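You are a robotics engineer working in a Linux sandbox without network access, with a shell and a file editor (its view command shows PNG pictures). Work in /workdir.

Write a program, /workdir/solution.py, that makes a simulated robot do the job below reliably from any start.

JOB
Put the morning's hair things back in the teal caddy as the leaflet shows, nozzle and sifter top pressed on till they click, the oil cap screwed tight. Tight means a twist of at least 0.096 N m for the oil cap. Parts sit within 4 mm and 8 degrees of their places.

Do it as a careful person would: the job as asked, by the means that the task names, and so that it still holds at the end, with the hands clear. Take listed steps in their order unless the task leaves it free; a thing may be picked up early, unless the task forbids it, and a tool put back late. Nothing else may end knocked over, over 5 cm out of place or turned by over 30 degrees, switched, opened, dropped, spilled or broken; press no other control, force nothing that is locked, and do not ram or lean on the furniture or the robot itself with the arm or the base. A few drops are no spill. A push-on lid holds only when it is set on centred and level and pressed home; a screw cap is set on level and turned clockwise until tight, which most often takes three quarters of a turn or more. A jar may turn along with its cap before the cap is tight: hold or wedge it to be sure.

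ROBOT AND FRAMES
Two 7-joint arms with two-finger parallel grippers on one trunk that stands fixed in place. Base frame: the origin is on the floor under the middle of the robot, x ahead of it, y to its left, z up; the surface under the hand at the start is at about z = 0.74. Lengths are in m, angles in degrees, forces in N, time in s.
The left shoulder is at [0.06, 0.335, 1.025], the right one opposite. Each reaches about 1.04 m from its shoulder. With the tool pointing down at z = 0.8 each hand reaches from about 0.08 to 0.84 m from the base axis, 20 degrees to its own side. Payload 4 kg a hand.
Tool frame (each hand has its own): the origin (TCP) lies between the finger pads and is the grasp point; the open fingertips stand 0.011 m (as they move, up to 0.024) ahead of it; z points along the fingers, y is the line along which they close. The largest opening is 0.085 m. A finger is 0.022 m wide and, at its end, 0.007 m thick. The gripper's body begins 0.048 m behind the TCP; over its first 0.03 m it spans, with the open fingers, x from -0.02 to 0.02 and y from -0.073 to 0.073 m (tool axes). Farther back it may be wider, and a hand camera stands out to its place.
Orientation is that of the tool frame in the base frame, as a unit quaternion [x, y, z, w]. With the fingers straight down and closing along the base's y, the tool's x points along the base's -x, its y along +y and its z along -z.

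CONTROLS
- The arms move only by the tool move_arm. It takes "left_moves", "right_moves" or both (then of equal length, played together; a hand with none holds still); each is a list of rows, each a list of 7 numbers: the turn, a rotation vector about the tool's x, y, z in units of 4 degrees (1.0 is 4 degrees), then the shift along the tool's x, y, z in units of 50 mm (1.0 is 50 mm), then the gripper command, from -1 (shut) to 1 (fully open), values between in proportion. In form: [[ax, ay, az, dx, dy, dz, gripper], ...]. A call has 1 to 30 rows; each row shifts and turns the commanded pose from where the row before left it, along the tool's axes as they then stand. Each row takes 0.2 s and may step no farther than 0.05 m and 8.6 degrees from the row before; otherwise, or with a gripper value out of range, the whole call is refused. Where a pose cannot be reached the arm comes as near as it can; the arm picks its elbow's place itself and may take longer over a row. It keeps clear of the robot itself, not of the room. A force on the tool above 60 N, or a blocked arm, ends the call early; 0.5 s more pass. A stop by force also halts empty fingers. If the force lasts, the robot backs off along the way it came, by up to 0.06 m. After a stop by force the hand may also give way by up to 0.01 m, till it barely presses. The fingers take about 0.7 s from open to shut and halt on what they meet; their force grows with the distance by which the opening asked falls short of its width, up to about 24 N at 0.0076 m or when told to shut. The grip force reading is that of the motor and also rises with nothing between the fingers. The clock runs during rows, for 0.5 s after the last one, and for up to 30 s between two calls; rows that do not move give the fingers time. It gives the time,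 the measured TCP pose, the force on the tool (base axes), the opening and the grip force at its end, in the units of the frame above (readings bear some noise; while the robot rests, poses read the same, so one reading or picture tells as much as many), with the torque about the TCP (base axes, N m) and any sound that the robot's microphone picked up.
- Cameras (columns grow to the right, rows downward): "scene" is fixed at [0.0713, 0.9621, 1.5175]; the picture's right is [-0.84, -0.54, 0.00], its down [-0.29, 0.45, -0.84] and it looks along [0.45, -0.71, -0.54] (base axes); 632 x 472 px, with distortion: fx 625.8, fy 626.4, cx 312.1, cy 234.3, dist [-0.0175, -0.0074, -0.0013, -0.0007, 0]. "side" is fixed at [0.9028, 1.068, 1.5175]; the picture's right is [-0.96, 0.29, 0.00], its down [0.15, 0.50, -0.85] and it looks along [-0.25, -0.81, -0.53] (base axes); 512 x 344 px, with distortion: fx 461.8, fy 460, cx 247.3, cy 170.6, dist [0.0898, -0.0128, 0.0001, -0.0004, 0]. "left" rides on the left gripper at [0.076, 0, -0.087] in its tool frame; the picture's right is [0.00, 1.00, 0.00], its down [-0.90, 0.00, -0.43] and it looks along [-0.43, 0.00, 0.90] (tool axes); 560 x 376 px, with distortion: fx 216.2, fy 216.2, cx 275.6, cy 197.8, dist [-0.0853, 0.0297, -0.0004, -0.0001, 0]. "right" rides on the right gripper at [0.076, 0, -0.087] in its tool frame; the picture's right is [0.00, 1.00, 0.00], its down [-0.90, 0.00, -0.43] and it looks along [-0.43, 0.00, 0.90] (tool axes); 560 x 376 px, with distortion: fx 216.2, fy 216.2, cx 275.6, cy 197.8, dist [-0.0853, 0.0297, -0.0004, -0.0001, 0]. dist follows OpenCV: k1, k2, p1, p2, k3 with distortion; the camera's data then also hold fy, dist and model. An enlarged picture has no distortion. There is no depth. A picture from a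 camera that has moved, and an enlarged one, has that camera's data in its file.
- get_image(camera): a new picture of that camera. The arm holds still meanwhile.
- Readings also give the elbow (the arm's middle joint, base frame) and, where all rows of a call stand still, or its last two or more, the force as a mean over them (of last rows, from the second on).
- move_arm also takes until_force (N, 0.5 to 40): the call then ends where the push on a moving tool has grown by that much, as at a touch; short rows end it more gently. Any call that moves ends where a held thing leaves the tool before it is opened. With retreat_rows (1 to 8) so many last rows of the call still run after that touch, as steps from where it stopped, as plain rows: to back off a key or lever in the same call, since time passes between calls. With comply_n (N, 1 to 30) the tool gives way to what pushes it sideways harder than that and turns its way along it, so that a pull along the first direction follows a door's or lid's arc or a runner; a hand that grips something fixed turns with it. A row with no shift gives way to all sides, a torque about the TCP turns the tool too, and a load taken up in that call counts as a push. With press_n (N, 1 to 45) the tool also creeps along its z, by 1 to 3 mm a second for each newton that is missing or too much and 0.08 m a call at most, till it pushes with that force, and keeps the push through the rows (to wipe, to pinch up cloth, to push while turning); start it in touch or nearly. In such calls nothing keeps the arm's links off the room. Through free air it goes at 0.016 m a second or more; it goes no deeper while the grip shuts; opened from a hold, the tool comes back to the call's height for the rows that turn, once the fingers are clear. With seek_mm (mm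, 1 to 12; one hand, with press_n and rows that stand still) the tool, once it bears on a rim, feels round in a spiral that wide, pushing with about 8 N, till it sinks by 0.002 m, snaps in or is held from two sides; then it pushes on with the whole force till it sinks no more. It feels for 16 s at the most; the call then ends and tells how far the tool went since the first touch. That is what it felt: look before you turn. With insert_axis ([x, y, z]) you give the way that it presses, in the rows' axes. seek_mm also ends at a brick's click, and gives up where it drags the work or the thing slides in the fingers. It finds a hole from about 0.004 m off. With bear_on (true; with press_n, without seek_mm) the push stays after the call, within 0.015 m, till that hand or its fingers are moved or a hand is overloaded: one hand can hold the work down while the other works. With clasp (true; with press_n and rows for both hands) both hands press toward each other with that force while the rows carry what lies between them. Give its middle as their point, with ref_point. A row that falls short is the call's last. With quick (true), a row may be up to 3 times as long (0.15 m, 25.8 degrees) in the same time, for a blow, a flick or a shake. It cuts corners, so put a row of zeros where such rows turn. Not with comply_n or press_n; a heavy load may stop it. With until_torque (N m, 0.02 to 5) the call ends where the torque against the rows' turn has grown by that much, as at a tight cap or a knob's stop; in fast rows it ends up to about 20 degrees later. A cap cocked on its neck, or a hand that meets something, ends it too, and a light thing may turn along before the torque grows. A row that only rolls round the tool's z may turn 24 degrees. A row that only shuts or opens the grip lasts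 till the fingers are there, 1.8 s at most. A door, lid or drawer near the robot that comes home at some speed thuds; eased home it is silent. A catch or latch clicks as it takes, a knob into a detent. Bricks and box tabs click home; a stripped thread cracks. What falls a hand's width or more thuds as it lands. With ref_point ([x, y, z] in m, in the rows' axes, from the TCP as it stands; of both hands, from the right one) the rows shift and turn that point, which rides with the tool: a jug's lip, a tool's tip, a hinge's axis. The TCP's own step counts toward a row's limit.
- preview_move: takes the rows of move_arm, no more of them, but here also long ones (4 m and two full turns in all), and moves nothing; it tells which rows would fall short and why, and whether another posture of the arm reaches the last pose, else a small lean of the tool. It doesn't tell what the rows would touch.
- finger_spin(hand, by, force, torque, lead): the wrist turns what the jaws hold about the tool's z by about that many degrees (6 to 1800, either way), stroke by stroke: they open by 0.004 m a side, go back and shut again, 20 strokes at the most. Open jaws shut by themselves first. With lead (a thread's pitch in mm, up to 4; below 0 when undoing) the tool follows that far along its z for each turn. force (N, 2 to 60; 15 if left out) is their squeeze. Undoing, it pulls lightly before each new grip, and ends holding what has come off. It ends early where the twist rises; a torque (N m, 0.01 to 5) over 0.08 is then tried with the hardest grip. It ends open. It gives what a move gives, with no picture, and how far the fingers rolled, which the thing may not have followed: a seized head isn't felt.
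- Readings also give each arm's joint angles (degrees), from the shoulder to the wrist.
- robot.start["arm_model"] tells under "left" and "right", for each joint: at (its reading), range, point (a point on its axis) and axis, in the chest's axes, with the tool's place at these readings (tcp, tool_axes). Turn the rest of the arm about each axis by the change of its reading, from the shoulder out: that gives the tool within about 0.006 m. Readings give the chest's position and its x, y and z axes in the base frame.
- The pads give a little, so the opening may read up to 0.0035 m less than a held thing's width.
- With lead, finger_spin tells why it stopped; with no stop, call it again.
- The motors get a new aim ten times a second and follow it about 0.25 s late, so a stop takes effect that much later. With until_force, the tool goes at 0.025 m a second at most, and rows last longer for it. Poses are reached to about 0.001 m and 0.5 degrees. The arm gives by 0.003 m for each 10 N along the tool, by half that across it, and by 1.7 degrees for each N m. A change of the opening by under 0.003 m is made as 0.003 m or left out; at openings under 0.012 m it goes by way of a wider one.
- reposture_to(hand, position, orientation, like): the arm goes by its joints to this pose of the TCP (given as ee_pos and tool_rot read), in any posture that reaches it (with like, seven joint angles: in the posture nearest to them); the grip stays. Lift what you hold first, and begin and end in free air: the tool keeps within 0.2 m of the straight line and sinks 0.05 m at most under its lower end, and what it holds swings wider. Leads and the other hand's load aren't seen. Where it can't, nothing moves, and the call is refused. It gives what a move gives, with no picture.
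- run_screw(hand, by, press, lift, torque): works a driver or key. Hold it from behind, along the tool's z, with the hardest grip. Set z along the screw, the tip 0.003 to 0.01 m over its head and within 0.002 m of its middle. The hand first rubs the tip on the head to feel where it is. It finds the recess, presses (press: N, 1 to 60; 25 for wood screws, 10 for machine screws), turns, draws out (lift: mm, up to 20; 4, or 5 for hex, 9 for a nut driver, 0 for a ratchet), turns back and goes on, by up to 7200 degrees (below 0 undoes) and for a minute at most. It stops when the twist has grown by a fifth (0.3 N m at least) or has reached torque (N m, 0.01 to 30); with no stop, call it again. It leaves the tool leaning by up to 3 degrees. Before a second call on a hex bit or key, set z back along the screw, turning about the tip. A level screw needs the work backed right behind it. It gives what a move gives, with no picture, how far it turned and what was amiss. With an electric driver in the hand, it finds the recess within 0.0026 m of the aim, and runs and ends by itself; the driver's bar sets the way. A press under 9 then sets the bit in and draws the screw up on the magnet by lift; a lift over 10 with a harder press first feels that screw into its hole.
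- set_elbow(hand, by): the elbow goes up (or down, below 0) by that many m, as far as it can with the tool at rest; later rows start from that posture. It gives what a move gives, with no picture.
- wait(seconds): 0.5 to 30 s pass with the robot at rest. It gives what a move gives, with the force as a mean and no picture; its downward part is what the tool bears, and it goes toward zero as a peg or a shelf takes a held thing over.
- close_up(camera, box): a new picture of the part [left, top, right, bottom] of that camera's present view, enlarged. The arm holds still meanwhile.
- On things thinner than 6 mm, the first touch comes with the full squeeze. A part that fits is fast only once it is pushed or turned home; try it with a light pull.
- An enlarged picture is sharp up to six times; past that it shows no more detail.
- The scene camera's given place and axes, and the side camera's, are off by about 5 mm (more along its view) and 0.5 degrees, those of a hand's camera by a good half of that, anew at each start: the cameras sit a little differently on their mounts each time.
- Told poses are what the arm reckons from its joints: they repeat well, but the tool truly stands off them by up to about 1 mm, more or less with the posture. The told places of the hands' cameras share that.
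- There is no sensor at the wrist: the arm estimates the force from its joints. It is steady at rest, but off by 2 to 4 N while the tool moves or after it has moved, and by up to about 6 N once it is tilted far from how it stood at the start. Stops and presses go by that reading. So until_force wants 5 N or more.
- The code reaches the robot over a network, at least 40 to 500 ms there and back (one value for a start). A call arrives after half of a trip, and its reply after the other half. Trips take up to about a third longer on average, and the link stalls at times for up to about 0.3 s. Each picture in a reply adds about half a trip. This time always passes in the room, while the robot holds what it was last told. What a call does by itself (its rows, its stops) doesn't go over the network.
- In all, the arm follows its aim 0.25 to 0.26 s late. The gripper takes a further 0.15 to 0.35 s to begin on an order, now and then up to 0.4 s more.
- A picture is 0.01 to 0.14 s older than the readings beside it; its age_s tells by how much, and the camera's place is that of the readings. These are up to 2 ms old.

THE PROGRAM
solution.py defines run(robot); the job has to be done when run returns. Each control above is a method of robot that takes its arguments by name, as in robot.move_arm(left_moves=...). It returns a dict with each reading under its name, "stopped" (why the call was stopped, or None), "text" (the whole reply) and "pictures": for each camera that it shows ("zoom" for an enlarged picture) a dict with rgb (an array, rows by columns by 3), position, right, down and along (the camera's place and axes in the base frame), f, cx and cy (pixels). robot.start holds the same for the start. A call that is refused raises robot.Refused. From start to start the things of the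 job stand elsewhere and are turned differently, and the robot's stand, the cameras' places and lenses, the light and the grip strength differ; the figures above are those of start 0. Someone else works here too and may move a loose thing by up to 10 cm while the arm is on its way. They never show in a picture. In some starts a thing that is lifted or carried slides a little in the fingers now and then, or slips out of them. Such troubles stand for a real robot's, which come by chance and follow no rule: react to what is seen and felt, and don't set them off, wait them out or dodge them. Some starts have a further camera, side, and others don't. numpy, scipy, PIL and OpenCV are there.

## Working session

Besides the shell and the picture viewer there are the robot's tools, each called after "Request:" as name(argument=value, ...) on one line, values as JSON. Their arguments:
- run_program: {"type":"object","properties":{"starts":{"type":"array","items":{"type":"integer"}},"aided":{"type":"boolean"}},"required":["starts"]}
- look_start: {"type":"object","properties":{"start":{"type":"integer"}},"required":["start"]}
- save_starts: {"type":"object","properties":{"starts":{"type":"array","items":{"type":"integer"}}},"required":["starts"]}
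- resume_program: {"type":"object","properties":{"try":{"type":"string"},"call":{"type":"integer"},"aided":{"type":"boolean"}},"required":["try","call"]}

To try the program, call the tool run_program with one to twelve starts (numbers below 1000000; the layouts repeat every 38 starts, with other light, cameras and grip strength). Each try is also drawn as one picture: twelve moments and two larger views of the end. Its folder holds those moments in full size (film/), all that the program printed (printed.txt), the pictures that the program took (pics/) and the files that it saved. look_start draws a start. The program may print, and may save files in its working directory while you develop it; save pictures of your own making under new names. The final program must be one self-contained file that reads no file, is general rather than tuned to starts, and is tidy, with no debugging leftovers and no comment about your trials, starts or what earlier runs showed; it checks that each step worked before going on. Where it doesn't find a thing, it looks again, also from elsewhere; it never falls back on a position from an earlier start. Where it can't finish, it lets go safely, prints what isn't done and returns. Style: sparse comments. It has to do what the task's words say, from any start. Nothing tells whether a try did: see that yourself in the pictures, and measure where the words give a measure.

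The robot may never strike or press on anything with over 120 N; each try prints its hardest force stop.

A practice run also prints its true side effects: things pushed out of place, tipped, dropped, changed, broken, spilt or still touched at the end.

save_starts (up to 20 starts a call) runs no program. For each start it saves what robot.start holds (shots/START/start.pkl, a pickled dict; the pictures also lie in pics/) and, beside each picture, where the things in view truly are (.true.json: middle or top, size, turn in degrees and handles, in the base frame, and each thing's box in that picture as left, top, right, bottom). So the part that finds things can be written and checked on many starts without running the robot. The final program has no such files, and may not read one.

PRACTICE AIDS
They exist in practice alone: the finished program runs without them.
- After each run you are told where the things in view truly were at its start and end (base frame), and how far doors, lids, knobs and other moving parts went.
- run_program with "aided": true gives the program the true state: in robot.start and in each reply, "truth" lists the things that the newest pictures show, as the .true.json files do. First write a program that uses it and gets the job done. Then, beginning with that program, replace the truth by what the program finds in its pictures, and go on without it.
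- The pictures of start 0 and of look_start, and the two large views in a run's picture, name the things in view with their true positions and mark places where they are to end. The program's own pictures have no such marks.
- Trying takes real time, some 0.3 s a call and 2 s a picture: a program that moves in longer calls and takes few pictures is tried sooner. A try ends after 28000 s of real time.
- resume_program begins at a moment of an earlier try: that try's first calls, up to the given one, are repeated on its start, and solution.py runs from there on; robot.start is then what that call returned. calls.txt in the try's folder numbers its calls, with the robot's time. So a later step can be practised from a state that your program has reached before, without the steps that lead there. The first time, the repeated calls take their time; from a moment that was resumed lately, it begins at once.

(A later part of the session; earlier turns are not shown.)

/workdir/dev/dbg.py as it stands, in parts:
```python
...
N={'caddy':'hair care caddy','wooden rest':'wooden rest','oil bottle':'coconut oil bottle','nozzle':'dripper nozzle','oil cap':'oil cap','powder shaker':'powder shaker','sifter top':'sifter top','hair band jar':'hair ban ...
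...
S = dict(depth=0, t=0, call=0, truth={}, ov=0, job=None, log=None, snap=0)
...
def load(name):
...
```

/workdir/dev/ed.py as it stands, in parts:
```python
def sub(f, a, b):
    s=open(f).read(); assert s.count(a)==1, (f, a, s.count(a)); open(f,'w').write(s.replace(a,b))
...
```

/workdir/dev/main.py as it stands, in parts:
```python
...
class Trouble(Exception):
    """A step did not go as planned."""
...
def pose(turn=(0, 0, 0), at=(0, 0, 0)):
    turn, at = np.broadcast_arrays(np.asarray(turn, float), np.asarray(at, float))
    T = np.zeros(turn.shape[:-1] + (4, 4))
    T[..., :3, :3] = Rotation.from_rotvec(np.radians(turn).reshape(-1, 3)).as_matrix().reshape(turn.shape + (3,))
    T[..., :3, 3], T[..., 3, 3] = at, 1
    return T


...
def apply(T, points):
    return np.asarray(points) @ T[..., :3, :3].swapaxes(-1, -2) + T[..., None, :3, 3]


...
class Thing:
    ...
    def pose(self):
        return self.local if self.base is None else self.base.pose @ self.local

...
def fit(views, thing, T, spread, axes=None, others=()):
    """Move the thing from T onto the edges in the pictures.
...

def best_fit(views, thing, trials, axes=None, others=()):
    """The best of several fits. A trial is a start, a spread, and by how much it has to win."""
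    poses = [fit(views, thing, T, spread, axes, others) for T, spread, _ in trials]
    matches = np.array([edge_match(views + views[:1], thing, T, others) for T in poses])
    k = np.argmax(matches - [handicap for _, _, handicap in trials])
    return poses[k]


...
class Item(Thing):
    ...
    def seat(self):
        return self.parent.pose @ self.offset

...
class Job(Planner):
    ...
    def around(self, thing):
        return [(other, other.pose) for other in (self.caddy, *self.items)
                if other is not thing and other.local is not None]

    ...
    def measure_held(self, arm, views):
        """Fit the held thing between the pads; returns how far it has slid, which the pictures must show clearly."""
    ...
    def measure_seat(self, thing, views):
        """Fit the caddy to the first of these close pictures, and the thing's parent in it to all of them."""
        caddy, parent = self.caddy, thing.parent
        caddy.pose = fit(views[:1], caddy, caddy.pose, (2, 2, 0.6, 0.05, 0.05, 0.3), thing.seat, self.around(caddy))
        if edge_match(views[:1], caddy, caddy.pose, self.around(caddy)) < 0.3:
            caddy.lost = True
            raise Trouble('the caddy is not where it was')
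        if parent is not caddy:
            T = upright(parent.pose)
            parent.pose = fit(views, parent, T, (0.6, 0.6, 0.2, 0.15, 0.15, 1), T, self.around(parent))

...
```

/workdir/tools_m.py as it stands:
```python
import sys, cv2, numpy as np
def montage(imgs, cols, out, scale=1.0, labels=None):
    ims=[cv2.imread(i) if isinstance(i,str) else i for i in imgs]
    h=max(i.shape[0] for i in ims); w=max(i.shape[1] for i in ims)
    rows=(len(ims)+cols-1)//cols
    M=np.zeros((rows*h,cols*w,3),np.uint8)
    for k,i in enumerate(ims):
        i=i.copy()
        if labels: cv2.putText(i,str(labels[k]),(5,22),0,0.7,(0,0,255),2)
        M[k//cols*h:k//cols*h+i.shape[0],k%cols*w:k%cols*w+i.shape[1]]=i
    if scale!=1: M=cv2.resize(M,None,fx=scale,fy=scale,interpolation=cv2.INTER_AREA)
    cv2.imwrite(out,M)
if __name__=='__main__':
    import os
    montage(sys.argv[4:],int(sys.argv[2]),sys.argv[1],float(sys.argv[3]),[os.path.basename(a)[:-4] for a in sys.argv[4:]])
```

```bash
cd /workdir && tail -c 8700 src/f_job.py; echo ------; cat dev/dbg.py; cat dev/hooks.json; cat dev/ed.py; cat build.sh; ls dev; ls; nproc
```

```text
 3] - thing.seat[Z, 3] if shown and norm((T - thing.seat)[:2, 3]) < 4 else None

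    def check_seated(self, arm, thing):
        views = [self.look_at(arm.name, thing, 20)]
        height = self.height_in_seat(thing, views, 0.4)
        if height is None:
            height = self.height_in_seat(thing, views + [self.look_at(name, thing, 20) for name in self.fixed], 0.3)
        if height is None:
            thing.ride_on(None)
            thing.lost, thing.placed = True, False
            raise Trouble(f'the {thing.name} does not sit in its place')
        return height

    def true_up(self, thing):
        """Check which way a thing in the caddy faces, and set that right."""
        for _ in range(5):
            self.find_front(thing) if thing.printed else self.measure_turn(thing)
            error = wrap(turn_of(inv(thing.seat) @ thing.pose)[Z], thing.symmetry)
            if abs(error) < 3.5 or not thing.facing_known:
                thing.pose = thing.seat
                return
            if not thing.swivels:
                thing.placed = False
                thing.ride_on(None)
                raise Trouble(f'the {thing.name} faces the wrong way')
            grips, turns = thing.top, about(Z, np.linspace(0, np.clip(-error, -60, 60), 5))
            costs = {arm: np.max([self.rate_grips(arm, thing, T @ grips.poses, grips, 0, grips.cost)
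                                  for T in thing.pose @ turns], 0) for arm in self.arms}
            arm = min(costs, key=lambda arm: costs[arm].min())
            grip = grips.poses[costs[arm].argmin()]
            self.travel(arm, thing.pose @ grip @ along(Z, -grips.back), 70)
            self.measure_seat(thing, [self.look_at(arm.name, thing, 45)])
            self.close_on(arm, thing, grips, grip)
            arm.move(thing.pose @ turns @ grip)
            self.release(arm)
            thing.pose = thing.pose @ turns[-1]
        raise Trouble(f'the {thing.name} could not be turned to the front')

    def press_home(self, thing):
        """Press on a push-on part's top with shut fingers."""
        grips = thing.top
        tools = (pose(at=thing.seat[:3, 3]) @ along(Z, thing.height) @ about(Z, grips.spin)
                 @ about(Y, 180 + grips.pitch) @ along(Z, -fingertip(0)))
        costs = {arm: self.rate(arm, along(Z, 30) @ tools, 0, [self.other(arm)], cost=grips.cost) for arm in self.arms}
        arm = min(costs, key=lambda arm: costs[arm].min())
        tool = tools[costs[arm].argmin()]
        self.travel(arm, along(Z, 45) @ tool, 70)
        self.check_seated(arm, thing)
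        arm.grip(0)
        arm.heard = ''
        arm.feel(along(Z, -2) @ tool)
        arm.press(34)
        arm.move([along(Z, 45) @ tool], 20)
        arm.grip(70)
        thing.fast = self.check_seated(arm, thing) < 1.5 or arm.clicked
        if not thing.fast:
            raise Trouble(f'the {thing.name} did not click')

    def screw(self, cap):
        """Turn the cap clockwise, stroke by stroke, until it bears a twist well over the one asked for."""
        arm, grip, span = self.choose_arc(cap)
        self.travel(arm, cap.seat @ grip @ along(Z, -cap.top.back), 60)
        self.measure_seat(cap, [self.look_at(arm.name, cap, 45)])
        sunk, width = np.clip(-self.check_seated(arm, cap), 0, 5), cap.top.width
        seat, firm, slack = upright(cap.seat), 0, []

        def stroke(angles):
            return seat @ along(Z, -np.minimum(sunk + angles * THREAD / 360, 5.5)) @ about(Z, -angles) @ grip

        arm.asked = width + 2 * PLAY
        arm.feel(stroke(0))
        for _ in range(2400 // span):
            arm.go(stroke(0), 1.2)
            slack.append(arm.torque[Z])
            arm.grip(firm)
            if abs(arm.opening - width) > 4:
                raise Trouble('the fingers did not close on the oil cap')
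            if arm.squeeze > 30:
                firm = width - 6.7
                arm.grip(firm)
            arm.move(stroke(np.linspace(0, span - 25, span // 8)[1:]), until_torque=0.2)
            gone, twists = wrap(-turn_of(arm.pose @ inv(stroke(0)))[Z] - 120) + 120, []
            # The torque reading is coarse, so it takes the mean of several small twists to tell.
            tight = bool(arm.stopped) or sunk >= 5
            while tight and len(twists) < 6:
                gone += 7
                arm.move([stroke(gone)])
                twists.append(arm.torque[Z] - np.mean(slack))
                tight = len(twists) < 3 or np.mean(twists) > 1.5 * TIGHT
            arm.grip(width + 2 * PLAY)
            slack.append(arm.torque[Z])
            sunk = min(sunk + gone * THREAD / 360, 5)
            if tight and sunk > 3:
                break
            arm.move(seat @ along(Z, -sunk) @ about(Z, np.linspace(-gone, 0, int(gone / 8) + 2)[1:]) @ grip)
        else:
            raise Trouble('the oil cap did not get tight')
        arm.move([arm.aim @ along(Z, -cap.top.back)], 25)
        cap.pose = cap.seat @ along(Z, -5)
        self.measure_caddy()
        if self.check_seated(arm, cap) > -2:
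            raise Trouble('the oil cap has not run down its thread')
        cap.fast = True

    def advance(self, thing):
        """Do the next thing that brings an item nearer to its place; returns whether it is there."""
        arm = next((arm for arm in self.arms if arm.held), None)
        if thing.lost and arm:
            self.set_down(arm)
        elif self.caddy.lost or thing.lost:
            self.find_again(self.caddy if self.caddy.lost else thing)
        elif thing.placed and thing.fast:
            if thing.printed or thing.swivels:
                self.true_up(thing)
            elif thing.joint and thing.parent.swivels:
                self.true_up(thing.parent)
            return True
        elif thing.placed:
            self.screw(thing) if thing.joint == 'screw' else self.press_home(thing)
        elif arm is None:
            self.pick(thing)
        elif arm.grips is thing.top:
            spin = self.choose_seat(arm, thing) if thing.facing_known else None
            self.set_down(arm) if spin is None else self.insert(arm, spin)
        else:
            handover = self.choose_handover(arm, thing)
            self.hand_over(arm, *handover) if handover else self.set_down(arm)
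        return False

    def recover(self):
        """Open the empty hands and draw them back, and lift a held thing off whatever it has met."""
        for arm in sorted(self.arms, key=lambda arm: bool(arm.held)):
            if arm.held:
                if arm.force[Z] > 4:
                    arm.move([along(Z, 25) @ arm.aim], 15)
                self.measure_held(arm, self.views_of_held(arm))
            elif arm.away > 60:
                arm.grip(max(arm.opening + 14, 40))
                arm.move([arm.aim @ along(Z, -60)], 20)

    def put(self, thing):
        for attempt in range(10):
            try:
                if attempt:
                    self.recover()
                if any(self.advance(thing) for _ in range(12)):
                    return
            except (Trouble, self.robot.Refused) as trouble:
                print(f'Trouble: {trouble}.')
        raise Trouble(f'the {thing.name} could not be put back')

    def lay_aside(self, arm):
        """Get a held thing onto the table in any way."""
        try:
            self.set_down(arm)
        except Trouble:
            if arm.held:
                arm.feel(along(Z, TABLE - arm.aim[Z, 3]) @ arm.aim)
                self.release(arm)

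    def withdraw(self):
        self.recover()
        for arm in sorted(self.arms, key=lambda arm: not arm.held):
            if arm.held:
                self.lay_aside(arm)
            self.park(arm)

    def review(self):
        """A last look at everything that has been put back."""
        self.look_from(self.caddy.centre + [0, 0, 50], 330)
        views = self.measure_caddy()
        for thing in self.items:
            covered = any(item.parent is thing.parent and item.joint == 'screw' for item in self.items)
            if not (covered and thing.joint == 'click') and self.height_in_seat(thing, views, 0.25) is None:
                thing.placed = False

    def do(self):
        self.calibrate()
        self.survey()
        for thing in self.items:
            self.put(thing)
        self.review()


def run(robot):
    job = Job(robot)
    for step in job.do, job.withdraw:
        try:
            step()
        except (Trouble, robot.Refused) as trouble:
            print(f'Giving up: {trouble}.')
    undone = [item.name for item in job.items if not (item.placed and item.fast)]
    print('Not done: ' + ', '.join(undone) + '.' if undone else 'Everything is back in the caddy.')
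------
"""Debug wrapper: logs calls, saves overlays and job snapshots, compares with truth when aided."""
import sys, os, time, pickle, functools, traceback
sys.path[:0] = ['/workdir/dev', '/workdir']
import numpy as np, cv2
import main as M
from main import *
N={'caddy':'hair care caddy','wooden rest':'wooden rest','oil bottle':'coconut oil bottle','nozzle':'dripper nozzle','oil cap':'oil cap','powder shaker':'powder shaker','sifter top':'sifter top','hair band jar':'hair band jar','hairbrush':'small hairbrush','comb':'wide-tooth comb'}
np.set_printoptions(precision=1, suppress=True, linewidth=200)
S = dict(depth=0, t=0, call=0, truth={}, ov=0, job=None, log=None, snap=0)
def log(*a):
    if S['log']:
        print('%6.1f c%-3d' % (S['t'], S['call']), '  ' * S['depth'], *a, file=S['log'], flush=True)
def note_truth(r):
    t = r.get('truth')
    if isinstance(t, dict): t = t.get('things', t)
    for x in t or []:
        if isinstance(x, dict): S['truth'][x['name']] = dict(x, at=S['t'])
class Proxy:
    def __init__(s, robot):
        s._r = robot; s.start = robot.start; s.Refused = robot.Refused; note_truth(robot.start)
        import json, zlib
        cfg = json.load(open('/workdir/dev/hooks.json')); rng = np.random.default_rng(zlib.crc32(repr(s.start['left_ee_pos']).encode()) + cfg.get('seed', 0))
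        if rng.random() < cfg.get('no_side', 0):
            s.start = dict(s.start, pictures={k: v for k, v in s.start['pictures'].items() if k != 'side'}); print('[no side]')
        s.drops = {n: int(rng.integers(*(r if len(r) == 2 else r[1:]))) for n, r in cfg.get('drops', {}).items() if len(r) == 2 or rng.random() < r[0]}
    def __getattr__(s, name):
        if name.startswith('_'): raise AttributeError(name)
        f = getattr(s._r, name)
        def call(**k):
            S['call'] += 1
            d = ' '.join(f'{a}={len(v) if a.endswith("moves") else np.round(v,2).tolist() if not isinstance(v,str) else v}' for a, v in k.items())
            held = [a for a in S['job'].arms if a.held and a.name + '_moves' in k] if S['job'] else []
            if held and len(k) == 1 and held[0].held.name in s.drops:
                key, name_ = next(iter(k)), held[0].held.name; rows = k[key]
                if len(rows) > 1 and s.drops[name_] < len(rows):
                    n = s.drops.pop(name_); z = [0.] * 6
                    k = {key: rows[:n] + [z + [min(1, (held[0].width + 9) / 42.5 - 1)]] * 3}; r = f(**k); k = {key: [z + [-1]]}
                    log('DROP', name_); print('[drop %s at %s]' % (name_, np.round(1000 * np.array(r[key[:-6] + '_ee_pos']))))
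                elif len(rows) > 1: s.drops[name_] -= len(rows)
            try: r = f(**k)
            except Exception as e:
                log('!!', name, d, 'REFUSED', e); raise
            S['t'] = r.get('time_s', S['t']); note_truth(r)
            h = 'left' if 'left_moves' in k or k.get('hand') == 'left' else 'right' if 'right_moves' in k or k.get('hand') == 'right' else None
            x = ''
            if h: x = f"-> {1000*np.array(r[h+'_ee_pos'])} o={1000*r[h+'_opening']:.1f} F={np.array(r[h+'_force'])} Tz={r[h+'_wrist_torque'][2]:.2f} q={np.round(r[h+'_joint angles']).astype(int)}"
            extra = [l for l in r.get('text', '').split('\n') if l.strip() and not l.startswith(('time_s', 'left_', 'right_', 'chest', 'truth'))]
            log('>', name, d, x, ('STOP ' + str(r['stopped'])) if r.get('stopped') else '', '|'.join(extra)[:300] if name not in ('get_image', 'close_up') else '')
            return r
        return call
def err(th):
    tr = S['truth'].get(N[th.name])
    if tr is None or th.local is None: return ''
    T = th.pose; c = apply(T, [(th.points.min(0) + th.points.max(0)) / 2])[0]
    ye = wrap(np.degrees(np.arctan2(T[1, 0], T[0, 0])) - tr['yaw'], 360 if th.name in('caddy','powder shaker') else 180 if th.step == 90 else th.step) if th.step or th.name == 'powder shaker' else 0
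    return f"[{th.name} at {c} err {c - 1000*np.array(tr['centre'])} yaw_err {ye:.1f} tilt {angle_between(T[:3,2],np.array([0,0,1.])):.1f}/{tr['tilt']} age {S['t']-tr['at']:.0f}]"
def draw(view, thing, T, im, colour, others=(), k=1):
    try: _, px, _ = view.outline(thing, T, others)
    except Exception: return
    for u, v in px[::2]: cv2.circle(im, (int((u + .5) * k * 8 - 4), int((v + .5) * k * 8 - 4)), 7, colour, -1, cv2.LINE_AA, 3)
def overlay(tag, views, items):
    ims = []
    for v in views[:4]:
        im = np.ascontiguousarray(v.rgb[..., ::-1]).copy()
        for th, T, col, others in items: draw(v, th, T, im, col, others)
        ims.append(cv2.resize(im, (int(im.shape[1] * 376 / im.shape[0]), 376)))
    S['ov'] += 1; name = 'ov/%03d_%s.jpg' % (S['ov'], tag.replace(' ', '_'))
    cv2.imwrite(name, np.hstack(ims)); return name
def _vstate(s):
    d = dict(s.__dict__); d.pop('smooth'); d['masks'] = {}; d['rgb'] = cv2.imencode('.png', s.rgb)[1]; d['clear'] = np.packbits(s.clear); return d
def _vset(s, d):
    s.__dict__.update(d); s.rgb = cv2.imdecode(d['rgb'], 1); s.clear = np.unpackbits(d['clear'])[:s.rgb.shape[0]*s.rgb.shape[1]].reshape(s.rgb.shape[:2]) > 0
    s.smooth = cv2.GaussianBlur(np.log(s.rgb.astype(np.float32) + 25), (0, 0), 0.8)
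View.__getstate__, View.__setstate__ = _vstate, _vset
View.__copy__ = lambda s: (lambda n: (n.__dict__.update(s.__dict__), n)[1])(object.__new__(View))
Arm.__getstate__ = lambda s: {k: v for k, v in s.__dict__.items() if k != 'robot'}
def snap(tag, job, args, keep=False):
    S['snap'] += 1; name = 'snap/%03d_%s.pkl' % (S['snap'], tag)
    state = {k: v for k, v in job.__dict__.items() if k != 'robot' and (keep or k not in ('views',))}
    try: pickle.dump((state, args, S['truth']), open(name, 'wb'))
    except Exception as e: return 'nosnap'
    return name
def load(name):
    state, args, truth = pickle.load(open(name, 'rb')); job = object.__new__(Job); job.__dict__.update(state); S['truth'] = truth; S['job'] = job
    caddy, board, items = catalogue(); job.__dict__.setdefault('shunned', [])
    for old, new in zip((job.caddy, job.board, *job.items), (caddy, board, *items)):
        keep = {k: v for k, v in old.__dict__.items() if k in ('base', 'local', 'lost', 'parent', 'placed', 'fast', 'facing_known')}
        for arm in job.arms:
            for g in ('top', 'side', 'under'):
                if getattr(arm, 'grips', 0) is getattr(old, g, None): arm.grips = getattr(new, g)
        old.__dict__.update(new.__dict__); old.__dict__.update(keep)
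    if not hasattr(job, 'surveyed'): job.surveyed, job.extent = True, np.array([[400, 0, 0], [job.back, 0, 0]])
    for arm in job.arms: arm.home = np.array([330, 340 * arm.side, 1150])
    for n, v in job.first.items(): v.camera.noise = 0.15 if n in ('left', 'right') else 0.5
    return job, args
def short(a):
    if isinstance(a, (Thing, Arm)): return a.name
    if isinstance(a, np.ndarray): return str(a[:3, 3] if a.shape == (4, 4) else a if a.size < 8 else a.shape)
    if isinstance(a, (tuple, list)): return '(' + ','.join(map(short, a[:5])) + ')'
    if isinstance(a, (float, np.floating)): return '%.2f' % a
    return str(a) if isinstance(a, (int, str, bool, type(None), np.integer, np.bool_)) else type(a).__name__
def traced(cls, name, snapped):
    f = getattr(cls, name)
    @functools.wraps(f)
    def g(self, *a, **k):
        S['job'] = self
        if name.startswith('choose') and S.get('inplan'): return f(self, *a, **k)
        s = snap(name, self, a, name in ('survey', 'search', 'find_front')) if snapped else ''
        log(name, *map(short, a), s); S['depth'] += 1; t0 = time.process_time()
        if name.startswith('choose'): S['inplan'] = True
        try: r = f(self, *a, **k)
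        except Exception as e:
            log('raised', type(e).__name__, e); raise
        finally:
            S['depth'] -= 1
            if name.startswith('choose'): S['inplan'] = False
        things = [x for x in a if isinstance(x, Thing)] + [x.held for x in a if isinstance(x, Arm) and x.held]
        if name in ('calibrate', 'measure_seat'): things = [self.caddy] + [t.parent for t in things if t.parent is not self.caddy]
        if name == 'survey':
            for th in (self.caddy, self.board, *self.items): log('  ', err(th))
            for i in range(0, len(self.views), 4):
                overlay('survey', self.views[i:i+4], [(th, th.pose, (0, 0, 255), ()) for th in (self.caddy, self.board, *self.items)])
        if name == 'calibrate':
            for n, v in self.first.items(): log('  mount', n, turn_of(v.camera.mount).round(2).tolist(), v.camera.mount[:3, 3])
        if r is not None or things: log('=', name, short(r), 'cpu %.1f' % (time.process_time() - t0), *([] if name.startswith('choose') else map(err, things)))
        return r
    setattr(cls, name, g)
def install():
    if S.get('done'): return
    S['done'] = True
    quiet = {'spheres','around','look','look_at','possible','other','ground','room','rate','rate_grips','rate_pick','rate_place','lift','sampled','play','found','watchers','settle','height_in_seat','views_of_held','fence_in','stand_ins','park','travel','route','choose_view'}
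    for cls in (Planner, Job):
        for name, f in list(vars(cls).items()):
            if callable(f) and not isinstance(f, staticmethod) and not name.startswith('_') and name not in quiet:
                traced(cls, name, name.startswith(('measure', 'read_', 'choose', 'check', 'notice', 'survey')))
    route = Planner.route
    def r2(self, *a):
        try: return route(self, *a)
        except Trouble:
            log('route failed', snap('route', self, a)); raise
    Planner.route = r2
    fit0 = M.fit
    def fit2(views, thing, T, spread, axes=None, others=()):
        R = fit0(views, thing, T, spread, axes, others)
        n = overlay(thing.name, views, [(thing, T, (255, 128, 0), others), (thing, R, (0, 0, 255), others)])
        D = inv(T @ thing.middle) @ R @ thing.middle
        log('fit', thing.name, 'moved', D[:3, 3], turn_of(D), 'match', [round(float(edge_match([v], thing, R, others)), 2) for v in views], n)
        return R
    M.fit = fit2
PLACES = {'oil bottle': (-82, -30, 808, 180), 'oil cap': (-82, -30, 867, 0), 'powder shaker': (82, -30, 812, 360), 'sifter top': (82, -30, 869.5, 0), 'hair band jar': (0, -34, 783, 0), 'hairbrush': (-45, 37.4, 839, 360), 'comb': (54, 42, 841, 360)}
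def report():
    c = S['truth']['hair care caddy']; T = pose((0, 0, c['yaw']), [1000 * c['centre'][0], 1000 * c['centre'][1], 0]); out = []
    for n, (x, y, z, per) in PLACES.items():
        t = S['truth'][N[n]]; d = apply(inv(T), [1000 * np.array(t['centre'])])[0] - [x, y, z]
        out.append('%s %.1f' % (n.split()[-1], norm(d)) + ('/%.0f' % wrap(t['yaw'] - c['yaw'], per) if per else '') + ('/t%d' % t['tilt'] if t['tilt'] > 1 else ''))
    print('ERR', ', '.join(out))
def run(robot):
    for d in ('ov', 'snap'): os.makedirs(d, exist_ok=True)
    S.update(depth=0, t=0, call=0, truth={}, ov=0, snap=0, log=open('log.txt', 'w'))
    install(); t0 = time.time()
    try: M.run(Proxy(robot))
    except Exception:
        log(traceback.format_exc()); print(traceback.format_exc().strip().split('\n')[-1] if 'Trouble' in traceback.format_exc()[-200:] else traceback.format_exc()[-500:])
    try: report()
    except Exception as e: pass
    print('sim %.0f s, real %.0f s, calls %d' % (S['t'], time.time() - t0, S['call']))
def resume(robot, name):
    for d in ('ov', 'snap'): os.makedirs(d, exist_ok=True)
    S.update(depth=0, t=0, call=0, truth={}, ov=0, snap=0, log=open('log.txt', 'w'))
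    install(); job, args = load(name); job.robot = Proxy(robot)
    job.views = getattr(job, 'views', [])
    for arm in job.arms: arm.robot = job.robot
    return job, args
{"seed": 0, "no_side": 0.5, "drops": {"oil bottle": [0.5, 3, 16], "nozzle": [0.4, 3, 18], "oil cap": [0.4, 3, 18], "powder shaker": [0.4, 3, 18], "sifter top": [0.4, 3, 18], "hair band jar": [0.4, 3, 18], "hairbrush": [0.3, 3, 50], "comb": [0.3, 3, 50]}}
def sub(f, a, b):
    s=open(f).read(); assert s.count(a)==1, (f, a, s.count(a)); open(f,'w').write(s.replace(a,b))
def between(f, a, b, new):
    s=open(f).read(); assert s.count(a)==1, (f, a, s.count(a)); i=s.index(a); j=s.index(b, i+1) if b else len(s); open(f,'w').write(s[:i]+new+s[j:])
A,B,C,D,E,F=['/workdir/src/'+n for n in ('a_geometry.py','b_vision.py','c_arm.py','d_things.py','e_plan.py','f_job.py')]
cat /workdir/src/[a-z]_*.py > /workdir/dev/main.py
__pycache__
capturn.py
dbg.py
ed.py
ex.py
fit_caddy.py
fit_parts.py
fit_shape.py
geo.py
hooks.json
kin.py
lg.sh
main.py
slides.py
solution_dbg.py
sv.sh
t_held.py
t_meas.py
t_spot.py
tr.sh
twists.py
v1_selfcontained.py
__pycache__
build.sh
dev
pics
runs
shots
solution.py
src
start0
tmp
tools_m.py
tools_t.py
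2
```

```bash
cd /workdir && ls runs | tail -15; cat dev/t_held.py; cat dev/lg.sh; grep -n "insert\|measure_seat\|= measure_held\|raised" runs/023_start75/log.txt | sed -n 1,200p | cut -c1-220 | grep -n "shaker" | head -60
```

```text
022_start55
022_start56
022_start59
022_start60
022_start61
023_start64
023_start65
023_start67
023_start69
023_start70
023_start71
023_start72
023_start73
023_start74
023_start75
import sys; sys.path[:0]=['/workdir/dev']
import dbg, glob, re
from dbg import *
def e(th):
    s=dbg.err(th); m=re.search(r'err \[(.*?)\] yaw_err (\S+) tilt (\S+)/(\d+)',s); return np.array([float(x) for x in m[1].split()]),float(m[3])-float(m[4])
E={}
for f in sorted(glob.glob(sys.argv[1])):
    job,a=load(f)
    held='held' in f
    th=a[0].held if held else a[0]; e0=e(th)
    try: r=job.measure_held(*a) if held else job.measure(*a)
    except Trouble as t: print(f,t); continue
    e1=e(th); E.setdefault(th.name,[]).append([*e1[0],e1[1]])
    if (r or 0)>3 or norm(e1[0])>2.5 or abs(e1[1])>2.5: print(f[5:],th.name,'slid %.1f'%(r or 0),e0[0],'->',e1[0],'tilt %.1f %.1f'%(e0[1],e1[1]))
for k,v in E.items(): print(k,len(v),np.sqrt(np.mean(np.square(v),0)).round(2).tolist())
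#!/bin/sh
# usage: lg.sh TRY from_call to_call [all]
f=/workdir/runs/$1/log.txt
sed -E 's/ (left|right) joints allow a turn[^]]*\]//; s/; the commanded pose (is now the measured one|now lies on the row.s line, as far along as the tool got)//g; s/\|stopped in row.*//; s/stopped in row ([0-9]+) \((left|right) hand\): /r\1 /; s/the force on the tool changed by as much as was asked/touch/; s/snap\///; s/ cpu [0-9.]+//; s/ age 0//; s/ +/ /g; s/\[ /[/g; s/move_arm //; s/_moves//; s/ov\///; s/\.(jpg|pkl)//' $f | awk -v a=$2 -v b=$3 '{c=substr($2,2)+0; if ($2 ~ /^c[0-9]+$/ && c>=a && c<=b) print}' | uniq | if [ -z "$4" ]; then grep -vE ' (= )?(take|advance|close_on|release|measure_held|measure_seat|look_from|sweep|notice|drive|pick|inspect|recover) |> (close_up|get_image)|fit caddy|c[0-9]+ (measure|check_seated|choose_seat) ' | sed -E 's/ Tz=[-0-9.]+//'; else cat; fi | cut -d' ' -f3- | cut -c1-200
28:580: 312.6 c203          = measure_held 1.75 cpu 0.7 [powder shaker at [576.  -54.4 824.2] err [-1.  -0.4  1.2] yaw_err -0.3 tilt 0.7/0 age 0]
30:593: 316.7 c207          measure_seat powder shaker (View,View,View) snap/059_measure_seat.pkl
32:600: 316.7 c207          = measure_held 2.04 cpu 1.0 [powder shaker at [609.4  51.6 861.7] err [-0.6  1.6  1.7] yaw_err -0.8 tilt 0.6/1 age 0]
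33:605: 319.5 c211          measure_seat powder shaker (View,View,View) snap/061_measure_seat.pkl
35:612: 319.5 c211          = measure_held 0.37 cpu 0.9 [powder shaker at [608.5  49.4 848.1] err [-0.5  1.4  1.1] yaw_err -0.3 tilt 0.3/2 age 0]
37:617: 341.6 c215          raised Trouble the powder shaker did not go in
38:618: 341.6 c215        raised Trouble the powder shaker did not go in
39:627: 341.6 c218        = measure_held 0.59 cpu 0.9 [powder shaker at [603.6  51.1 854. ] err [-0.4  2.1  2. ] yaw_err -0.0 tilt 2.8/3 age 0]
41:640: 345.9 c224          measure_seat powder shaker (View,View,View) snap/065_measure_seat.pkl
43:647: 345.9 c224          = measure_held 0.64 cpu 0.8 [powder shaker at [607.   50.  859.6] err [-1.   2.   2.6] yaw_err 0.5 tilt 0.3/1 age 0]
44:652: 348.5 c228          measure_seat powder shaker (View,View,View) snap/067_measure_seat.pkl
46:659: 348.5 c228          = measure_held 0.25 cpu 0.8 [powder shaker at [607.1  50.1 847.3] err [-0.9  2.1  2.3] yaw_err 0.5 tilt 0.2/2 age 0]
48:664: 360.3 c232          raised Trouble the powder shaker did not go in
49:665: 360.3 c232        raised Trouble the powder shaker did not go in
50:674: 360.3 c235        = measure_held 0.46 cpu 0.9 [powder shaker at [606.2  51.3 855.5] err [-0.8  2.3  1.5] yaw_err 0.5 tilt 0.7/2 age 0]
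52:687: 364.5 c241          measure_seat powder shaker (View,View,View) snap/071_measure_seat.pkl
54:694: 364.5 c241          = measure_held 0.36 cpu 0.8 [powder shaker at [608.1  50.2 860.3] err [-0.9  2.2  2.3] yaw_err 0.7 tilt 0.2/2 age 0]
55:699: 367.2 c245          measure_seat powder shaker (View,View,View) snap/073_measure_seat.pkl
57:706: 367.2 c245          = measure_held 0.10 cpu 0.8 [powder shaker at [607.1  49.5 848.6] err [-0.9  1.5  1.6] yaw_err 0.7 tilt 0.1/2 age 0]
59:711: 378.2 c249          raised Trouble the powder shaker did not go in
60:712: 378.2 c249        raised Trouble the powder shaker did not go in
61:721: 378.2 c252        = measure_held 0.49 cpu 0.6 [powder shaker at [605.1  50.7 854.7] err [-0.9  1.7  2.7] yaw_err 0.6 tilt 0.4/2 age 0]
63:734: 382.1 c258          measure_seat powder shaker (View,View,View) snap/077_measure_seat.pkl
65:741: 382.1 c258          = measure_held 0.53 cpu 0.6 [powder shaker at [607.3  49.8 859.9] err [-0.7  1.8  1.9] yaw_err 0.6 tilt 0.5/2 age 0]
66:746: 384.4 c262          measure_seat powder shaker (View,View,View) snap/079_measure_seat.pkl
68:753: 384.4 c262          = measure_held 0.11 cpu 0.6 [powder shaker at [607.7  49.9 848.4] err [-0.3  1.9  2.4] yaw_err 0.7 tilt 0.1/2 age 0]
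70:759: 396.1 c267          raised Trouble the powder shaker did not go in
71:760: 396.1 c267        raised Trouble the powder shaker did not go in
72:769: 396.1 c270        = measure_held 0.37 cpu 0.6 [powder shaker at [605.2  50.3 855.2] err [-0.8  2.3  2.2] yaw_err 1.7 tilt 1.9/3 age 0]
74:782: 400.0 c276          measure_seat powder shaker (View,View,View) snap/083_measure_seat.pkl
76:789: 400.0 c276          = measure_held 0.23 cpu 0.8 [powder shaker at [606.8  50.4 859.7] err [-0.2  2.4  1.7] yaw_err 1.8 tilt 0.2/2 age 0]
77:794: 402.6 c280          measure_seat powder shaker (View,View,View) snap/085_measure_seat.pkl
79:801: 402.6 c280          = measure_held 0.15 cpu 0.6 [powder shaker at [607.2  50.1 847.7] err [-0.8  2.1  1.7] yaw_err 1.8 tilt 0.5/2 age 0]
81:808: 419.3 c286          raised Trouble the powder shaker did not go in
82:809: 419.3 c286        raised Trouble the powder shaker did not go in
83:818: 419.3 c289        = measure_held 0.28 cpu 0.7 [powder shaker at [605.4  51.6 855.1] err [-0.6  1.6  2.1] yaw_err 1.5 tilt 1.3/2 age 0]
85:831: 423.5 c295          measure_seat powder shaker (View,View,View) snap/089_measure_seat.pkl
87:838: 423.5 c295          = measure_held 0.08 cpu 0.7 [powder shaker at [607.4  50.5 859.7] err [-0.6  1.5  1.7] yaw_err 1.9 tilt 0.2/1 age 0]
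88:843: 426.1 c299          measure_seat powder shaker (View,View,View) snap/091_measure_seat.pkl
90:850: 426.1 c299          = measure_held 0.17 cpu 0.9 [powder shaker at [607.4  50.4 848.9] err [-0.6  1.4  1.9] yaw_err 1.9 tilt 0.2/2 age 0]
95:938: 476.9 c328          = measure_seat None cpu 0.3 [caddy at [525.9  71.8 775.1] err [ 0.9 -1.2  1.1] yaw_err -0.5 tilt 0.1/0 age 0] [powder shaker at [610.3  49.8 812.8] err [-0.7 -1.2  0.8] yaw_err -0.6 tilt 0.2/0 ag
98:951: 479.4 c332          = measure_seat None cpu 0.3 [caddy at [525.8  72.  775.2] err [ 0.8 -1.   1.2] yaw_err -0.5 tilt 0.1/0 age 0] [powder shaker at [610.3  50.  813. ] err [-0.7 -1.   1. ] yaw_err -0.4 tilt 0.2/0 ag
```

```bash
cd /workdir && cat > dev/t_seat.py <<'EOF'
import sys; sys.path[:0]=['/workdir/dev']
import dbg, glob, re
from dbg import *
def e(th):
    tr=S['truth'][N[th.name]]; c=apply(th.pose,[(th.points.min(0)+th.points.max(0))/2])[0]
    return c-1000*np.array(tr['centre'])
def seat_err(job,th):
    if th.parent is not job.caddy: return e(th.parent)
    c=S['truth']['hair care caddy']; T=pose((0,0,c['yaw']),[1000*c['centre'][0],1000*c['centre'][1],740])
    return (th.seat-T@th.offset)[:3,3]
E={}
for f in sorted(sum((glob.glob(g) for g in sys.argv[1:]),[])):
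    job,(th,views)=load(f)
    arm=next((a for a in job.arms if a.held),None)
    if arm is None: continue
    try: job.measure_seat(th,views); job.measure_held(arm,views)
    except Trouble as t: print(f,t); continue
    r=e(th)-seat_err(job,th); E.setdefault(th.name,[]).append(r)
    if norm(r[:2])>2: print(f[5:],th.name,r)
for k,v in E.items(): v=np.array(v); print(k,len(v),'mean',v.mean(0).round(2).tolist(),'rms',np.sqrt(np.mean(np.square(v),0)).round(2).tolist(),'max xy %.1f'%norm(v[:,:2],axis=1).max())
EOF
ls runs/02[23]*/snap/*measure_seat* | wc -l; time python dev/t_seat.py 'runs/022_start[45]*/snap/*measure_seat*' 'runs/023_start7[15]/snap/*measure_seat*'
```

```text
375
022_start48/snap/109_measure_seat.pkl hairbrush [1.8 1.4 1.3]
022_start48/snap/111_measure_seat.pkl hairbrush [1.6 2.  2. ]
022_start48/snap/126_measure_seat.pkl comb [ 0.8 -2.5  0.2]
022_start56/snap/015_measure_seat.pkl oil bottle [ 1.8 -0.9 -1. ]
023_start71/snap/182_measure_seat.pkl comb [1.  4.2 2.4]
023_start71/snap/184_measure_seat.pkl comb [1.9 6.2 4.7]
023_start71/snap/188_measure_seat.pkl comb [0.8 7.6 4.6]
023_start71/snap/190_measure_seat.pkl comb [0.9 7.2 5.1]
023_start71/snap/194_measure_seat.pkl comb [1.2 7.1 6.3]
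023_start71/snap/196_measure_seat.pkl comb [1.2 7.9 6.7]
023_start71/snap/200_measure_seat.pkl comb [0.9 6.8 6.6]
023_start71/snap/202_measure_seat.pkl comb [0.9 7.6 6.3]
023_start71/snap/206_measure_seat.pkl comb [1.  7.9 7.4]
023_start71/snap/208_measure_seat.pkl comb [0.5 7.8 6.1]
023_start71/snap/212_measure_seat.pkl comb [1.1 6.5 3.7]
023_start71/snap/214_measure_seat.pkl comb [1.3 7.9 5.3]
023_start71/snap/218_measure_seat.pkl comb [0.5 6.  3.9]
023_start71/snap/220_measure_seat.pkl comb [0.3 6.3 3.8]
023_start71/snap/224_measure_seat.pkl comb [0.5 5.6 4.1]
023_start71/snap/226_measure_seat.pkl comb [0.  6.3 4.5]
023_start71/snap/230_measure_seat.pkl comb [1.3 6.1 4.2]
023_start71/snap/232_measure_seat.pkl comb [0.9 6.8 4.6]
023_start75/snap/059_measure_seat.pkl powder shaker [0.3 3.  2.4]
023_start75/snap/061_measure_seat.pkl powder shaker [1.  2.5 2. ]
023_start75/snap/065_measure_seat.pkl powder shaker [0.5 3.3 3.3]
023_start75/snap/067_measure_seat.pkl powder shaker [0.2 3.5 2.7]
023_start75/snap/071_measure_seat.pkl powder shaker [0.6 3.6 2.7]
023_start75/snap/073_measure_seat.pkl powder shaker [0.3 2.8 2.1]
023_start75/snap/077_measure_seat.pkl powder shaker [0.5 3.1 2.3]
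023_start75/snap/079_measure_seat.pkl powder shaker [1.1 3.  2.8]
023_start75/snap/083_measure_seat.pkl powder shaker [1.1 3.7 2.1]
023_start75/snap/085_measure_seat.pkl powder shaker [0.6 3.4 2.4]
023_start75/snap/089_measure_seat.pkl powder shaker [0.6 2.6 2.1]
023_start75/snap/091_measure_seat.pkl powder shaker [0.9 2.7 2.3]
023_start75/snap/185_measure_seat.pkl comb [1.1 1.9 2.3]
023_start75/snap/187_measure_seat.pkl comb [0.9 2.5 2.2]
oil bottle 22 mean [0.28, -0.08, -0.27] rms [0.8, 0.63, 0.77] max xy 2.1
nozzle 22 mean [-0.14, -0.15, -0.19] rms [0.6, 0.48, 0.87] max xy 1.5
oil cap 22 mean [-0.2, 0.28, -0.14] rms [0.51, 0.57, 0.59] max xy 1.3
powder shaker 32 mean [0.15, 0.94, 0.9] rms [0.75, 1.98, 1.54] max xy 3.8
sifter top 22 mean [-0.0, 0.23, -0.83] rms [0.62, 0.58, 0.98] max xy 1.5
hair band jar 22 mean [-0.12, 0.13, -0.23] rms [0.37, 0.43, 0.49] max xy 1.1
hairbrush 22 mean [0.13, -0.15, 0.56] rms [0.64, 0.82, 0.97] max xy 2.6
comb 38 mean [0.51, 3.13, 2.83] rms [0.81, 4.77, 3.68] max xy 8.0
real	3m17.291s
user	6m18.069s
sys	0m1.295s
```

```bash
cd /workdir && PYTHONPATH=dev:$PYTHONPATH python - <<'EOF'
from ed import *
sub(B,'''def best_fit(''','''def align(view, thing, point, others):
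    """Shift a view's camera sideways until it shows a known thing in its place, near the point."""
    axes = np.c_[view.pose[:, :3], np.r_[point, 1]]
    view.told = thing.pose @ inv(fit([view], thing, thing.pose, (1.5, 1.5, *[0.01] * 4), axes, others)) @ view.told


def best_fit(''')
sub(F,'''        """Fit the caddy to the first of these close pictures, and the thing's parent in it to all of them."""''',
'''        """Fit the caddy to the first of these close pictures, the others to the caddy, and the parent to all."""''')
sub(F,'''            raise Trouble('the caddy is not where it was')
''','''            raise Trouble('the caddy is not where it was')
        for view in views[1:]:
            align(view, caddy, thing.seat[:3, 3], self.around(caddy))
''')
EOF
sh build.sh; time python dev/t_seat.py 'runs/022_start[45]*/snap/*measure_seat*' 'runs/023_start7[5]/snap/*measure_seat*'
```

```text
022_start48/snap/126_measure_seat.pkl comb [ 0.2 -2.   0.1]
oil bottle 20 mean [-0.12, -0.19, -0.15] rms [0.72, 0.69, 0.42] max xy 1.9
nozzle 20 mean [0.03, -0.05, -0.1] rms [0.55, 0.53, 0.6] max xy 1.4
oil cap 20 mean [-0.06, 0.21, -0.28] rms [0.43, 0.59, 0.66] max xy 1.5
powder shaker 30 mean [-0.23, 0.19, 0.19] rms [0.55, 0.85, 0.52] max xy 1.7
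sifter top 20 mean [-0.13, 0.19, -0.46] rms [0.44, 0.51, 0.65] max xy 1.0
hair band jar 20 mean [-0.03, -0.03, 0.29] rms [0.42, 0.39, 0.39] max xy 0.9
hairbrush 20 mean [-0.06, -0.32, 0.65] rms [0.48, 0.66, 0.91] max xy 1.3
comb 20 mean [0.04, -0.24, 0.67] rms [0.48, 0.97, 1.03] max xy 2.1
real	3m13.449s
user	6m13.693s
sys	0m1.132s
```

```bash
cd /workdir && grep -n "comb" runs/023_start71/log.txt | grep -E "fit comb|= measure_held|= hand_over|= pick" | cut -c1-210 | head -30
```

```text
1373: 627.1 c436              fit comb moved [-0.6  0.  -0.1] [-0.  -0.5 -0. ] match [0.93] ov/226_comb.jpg
1374: 627.1 c436              fit comb moved [-0.6  1.  -1. ] [ 0.8 -0.5 -0.7] match [0.95] ov/227_comb.jpg
1375: 627.1 c436              fit comb moved [-0.7  0.  -0.1] [-0. -0. -0.] match [0.93] ov/228_comb.jpg
1376: 627.1 c436              fit comb moved [-0.6  1.  -1. ] [ 0.8 -0.  -0.7] match [0.95] ov/229_comb.jpg
1384: 629.2 c438              fit comb moved [-0.   0.2 -0.8] [ 0.1  0.  -0. ] match [0.9, 0.92] ov/230_comb.jpg
1385: 629.2 c438              fit comb moved [ 0.   0.3 -1. ] [ 0.7  0.  -0.4] match [0.92, 0.94] ov/231_comb.jpg
1386: 629.2 c438              fit comb moved [-0.   0.2 -0.9] [ 0.1  0.  -0. ] match [0.91, 0.91] ov/232_comb.jpg
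1387: 629.2 c438              fit comb moved [-0.   0.3 -1. ] [ 0.6 -0.   0.2] match [0.93, 0.94] ov/233_comb.jpg
1403: 638.0 c446            fit comb moved [ 0.5 -1.4  0.9] [ 0.7 -0.1 -0.1] match [0.87, 0.64] ov/234_comb.jpg
1404: 638.0 c446            fit comb moved [ 0.5 -1.5  1.5] [ 0.6 -0.1 -0.1] match [0.83, 0.65] ov/235_comb.jpg
1405: 638.0 c446            fit comb moved [ 0.5 -1.5  1.4] [ 0.6 -0.1 -0.1] match [0.83, 0.68] ov/236_comb.jpg
1406: 638.0 c446          = measure_held 1.40 cpu 0.4 [comb at [561.  408.4 785.1] err [0.  0.4 1.1] yaw_err -0.5 tilt 89.3/90 age 0]
1407: 638.0 c446        = pick None cpu 2.1 [comb at [561.  408.4 785.1] err [0.  0.4 1.1] yaw_err -0.5 tilt 89.3/90 age 0]
1419: 647.8 c449            fit comb moved [ 0.   1.8 -1.1] [-0.7 -0.1  0. ] match [0.94, 0.57] ov/237_comb.jpg
1420: 647.8 c449            fit comb moved [ 0.   2.  -1.3] [-0.7 -0.1  0. ] match [0.94, 0.57] ov/238_comb.jpg
1421: 647.8 c449            fit comb moved [ 0.   0.3 -0.4] [-0.7 -0.1  0. ] match [0.94, 0.58] ov/239_comb.jpg
1422: 647.8 c449          = measure_held 1.77 cpu 0.6 [comb at [448.3 -30.8 860. ] err [-0.7  0.2 -1. ] yaw_err -0.6 tilt 62.2/62 age 0]
1426: 652.1 c451          fit comb moved [ 0.3 -2.   0.9] [ 0.1 -0.1 -0.2] match [0.85, 0.88] ov/240_comb.jpg
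1427: 652.1 c451          fit comb moved [ 0.3 -2.   0.9] [ 0.1 -0.1 -0.2] match [0.86, 0.88] ov/241_comb.jpg
1441: 663.0 c460          fit comb moved [ 0.   0.1 -0.5] [0.6 0.3 0.8] match [0.97, 0.76] ov/242_comb.jpg
1488: 689.0 c474              fit comb moved [-0.3  0.2  1.3] [ 0.   0.4 -0. ] match [0.66] ov/243_comb.jpg
1489: 689.0 c474              fit comb moved [-0.1  2.4  1. ] [-0.3  0.5 -0.1] match [0.67] ov/244_comb.jpg
1490: 689.0 c474              fit comb moved [-0.4 -0.1  0.2] [-0.  -0.1 -0. ] match [0.92] ov/245_comb.jpg
1491: 689.0 c474              fit comb moved [-0.4 -1.6 -0.6] [-0.5 -0.2 -0.1] match [0.93] ov/246_comb.jpg
1492: 689.0 c474              fit comb moved [ 0.5 -0.1  1.1] [-0.  1. -0.] match [0.92] ov/247_comb.jpg
1493: 689.0 c474              fit comb moved [ 0.5 -1.6  0.2] [-0.6  0.9 -0.2] match [0.94] ov/248_comb.jpg
1494: 689.0 c474              fit comb moved [ 0.7 -0.1 -0.2] [-0.   0.7 -0. ] match [0.92] ov/249_comb.jpg
1495: 689.0 c474              fit comb moved [ 0.6 -1.6 -1.1] [-0.6  0.6 -0.2] match [0.94] ov/250_comb.jpg
1503: 692.4 c476              fit comb moved [-0.  -0.4 -0.8] [-0.1 -0.1  0. ] match [0.91, 0.92] ov/251_comb.jpg
1504: 692.4 c476              fit comb moved [-0.  -0.6 -0.9] [-1.  -0.  -0.1] match [0.96, 0.94] ov/252_comb.jpg
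```

```bash
cd /workdir && grep -n "comb" runs/023_start71/log.txt | grep -E "fit comb|= measure_held|= hand_over|= pick|insert|raised" | cut -c1-200 | sed -n 31,75p
```

```text
1495: 689.0 c474              fit comb moved [ 0.6 -1.6 -1.1] [-0.6  0.6 -0.2] match [0.94] ov/250_comb.jpg
1503: 692.4 c476              fit comb moved [-0.  -0.4 -0.8] [-0.1 -0.1  0. ] match [0.91, 0.92] ov/251_comb.jpg
1504: 692.4 c476              fit comb moved [-0.  -0.6 -0.9] [-1.  -0.  -0.1] match [0.96, 0.94] ov/252_comb.jpg
1505: 692.4 c476              fit comb moved [-0.1 -0.4 -0.8] [-0.1  0.  -0. ] match [0.92, 0.93] ov/253_comb.jpg
1506: 692.4 c476              fit comb moved [-0.1 -0.6 -0.9] [-0.9  0.  -0.1] match [0.94, 0.93] ov/254_comb.jpg
1514: 694.7 c478              fit comb moved [-0.1 -0.3 -0.1] [-0.1  0.   0. ] match [0.93, 0.89] ov/255_comb.jpg
1515: 694.7 c478              fit comb moved [-0.1 -2.5 -0.1] [ 0.8 -0.1  0.6] match [0.92, 0.86] ov/256_comb.jpg
1516: 694.7 c478              fit comb moved [-0.1 -0.3  0.1] [-0.1 -0.   0. ] match [0.93, 0.89] ov/257_comb.jpg
1517: 694.7 c478              fit comb moved [-0.1 -1.3 -0. ] [-0.2 -0.   1.1] match [0.93, 0.88] ov/258_comb.jpg
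1532: 703.0 c485            fit comb moved [-0.4  0.5 -0.2] [ 0.   0.2 -0.1] match [0.86, 0.67] ov/259_comb.jpg
1533: 703.0 c485            fit comb moved [-0.3  0.5 -0.2] [ 0.   0.2 -0.1] match [0.85, 0.67] ov/260_comb.jpg
1534: 703.0 c485            fit comb moved [-0.2  0.7 -0.1] [ 0.2  0.1 -0.1] match [0.85, 0.66] ov/261_comb.jpg
1535: 703.0 c485          = measure_held 0.66 cpu 0.6 [comb at [378.4 -63.  767.4] err [ 0.4  1.  -0.6] yaw_err -0.4 tilt 89.9/90 age 0]
1536: 703.0 c485        = pick None cpu 4.9 [comb at [378.4 -63.  767.4] err [ 0.4  1.  -0.6] yaw_err -0.4 tilt 89.9/90 age 0]
1548: 711.1 c488            fit comb moved [-0.2  0.8  0.5] [-0.4  0.2 -0.1] match [0.95, 0.67] ov/262_comb.jpg
1549: 711.1 c488            fit comb moved [-0.2  1.3  0.8] [-0.5  0.2 -0.1] match [0.95, 0.69] ov/263_comb.jpg
1550: 711.1 c488            fit comb moved [-0.2  0.8  0.3] [-0.5  0.2 -0.1] match [0.95, 0.6] ov/264_comb.jpg
1551: 711.1 c488          = measure_held 0.75 cpu 0.5 [comb at [538.3 -33.2 925.8] err [-0.7 -0.2 -0.2] yaw_err 0.2 tilt 40.0/40 age 0]
1555: 715.1 c490          fit comb moved [ 0.2 -0.2 -0. ] [ 0.3 -0.2 -0. ] match [0.95, 0.54] ov/265_comb.jpg
1556: 715.1 c490          fit comb moved [0.2 0.1 0. ] [ 0.6 -0.2 -0.5] match [0.91, 0.67] ov/266_comb.jpg
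1571: 726.4 c500          fit comb moved [-0.6  0.8  1.4] [-0.  -0.1 -0.8] match [0.94, 0.65] ov/267_comb.jpg
1589: 734.6 c505            fit comb moved [-4.   0.5  1.4] [0.4 1.8 0.1] match [0.69, 0.58] ov/269_comb.jpg
1590: 734.6 c505            fit comb moved [-6.4  0.7  4. ] [ 0.4  0.9 -0.6] match [0.68, 0.74] ov/270_comb.jpg
1591: 734.6 c505            fit comb moved [-4.3  0.5  1. ] [0.4 0.6 0.3] match [0.69, 0.66] ov/271_comb.jpg
1592: 734.6 c505          = measure_held 2.15 cpu 0.7 [comb at [610.8 -15.4 907.9] err [0.8 5.6 2.9] yaw_err -0.3 tilt 1.8/1 age 0]
1600: 736.6 c508            fit comb moved [-0.2  0.1 -0.2] [-0.   0.1  0. ] match [0.65, 0.6] ov/273_comb.jpg
1601: 736.6 c508            fit comb moved [-2.4  0.2  3.1] [ 0.  -1.  -0.5] match [0.69, 0.81] ov/274_comb.jpg
1602: 736.6 c508            fit comb moved [-2.3  0.2  1.4] [ 0.  -0.5 -0.5] match [0.71, 0.79] ov/275_comb.jpg
1603: 736.6 c508          = measure_held 4.86 cpu 0.7 [comb at [610.5 -16.6 898.3] err [1.5 7.4 5.3] yaw_err -1.2 tilt 1.0/2 age 0]
1610: 759.3 c514          raised Trouble the comb did not go in
1611: 759.3 c514        raised Trouble the comb did not go in
1616: 759.3 c516          fit comb moved [0.6 0.1 0.4] [ 0.5 -0.6 -0.5] match [0.72, 0.78] ov/276_comb.jpg
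1617: 759.3 c516          fit comb moved [ 3.8 -0.6 -2.4] [-0.6 -4.5 -0.2] match [0.39, 0.86] ov/277_comb.jpg
1618: 759.3 c516          fit comb moved [ 4.  -0.4 -2.4] [-0.2 -1.9  0.1] match [0.61, 0.82] ov/278_comb.jpg
1619: 759.3 c516        = measure_held 0.70 cpu 0.4 [comb at [608.4 -22.9 901.7] err [0.4 8.1 5.7] yaw_err -1.6 tilt 1.2/3 age 0]
1635: 762.5 c521            fit comb moved [-0.2 -0.  -0.1] [-0.1  0.  -0.3] match [0.83, 0.81] ov/280_comb.jpg
1636: 762.5 c521            fit comb moved [-1.3 -0.   2. ] [-0.1 -1.1 -0.4] match [0.8, 0.85] ov/281_comb.jpg
1637: 762.5 c521            fit comb moved [-1.3 -0.   2. ] [-0.1 -1.  -0.4] match [0.81, 0.84] ov/282_comb.jpg
1638: 762.5 c521          = measure_held 0.23 cpu 0.5 [comb at [610.5 -19.2 905.7] err [0.5 8.8 5.7] yaw_err -1.9 tilt 0.1/2 age 0]
1646: 764.3 c524            fit comb moved [ 0.  -0.   0.1] [-0.  -0.  -0.1] match [0.84, 0.78] ov/284_comb.jpg
1647: 764.3 c524            fit comb moved [-1.2  0.   2. ] [-0.  -1.2 -0.2] match [0.84, 0.83] ov/285_comb.jpg
1648: 764.3 c524            fit comb moved [-1.1  0.   2. ] [-0.  -1.1 -0.2] match [0.82, 0.83] ov/286_comb.jpg
1649: 764.3 c524          = measure_held 0.17 cpu 0.6 [comb at [609.5 -19.7 895.2] err [0.5 8.3 6.2] yaw_err -2.0 tilt 0.1/2 age 0]
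1656: 787.0 c530          raised Trouble the comb did not go in
1657: 787.0 c530        raised Trouble the comb did not go in
```

```bash
cd /workdir && python tools_m.py tmp/a.png 1 1.0 runs/023_start71/ov/267_comb.jpg runs/023_start71/ov/269_comb.jpg runs/023_start71/ov/274_comb.jpg
```

```text
(no output)
```

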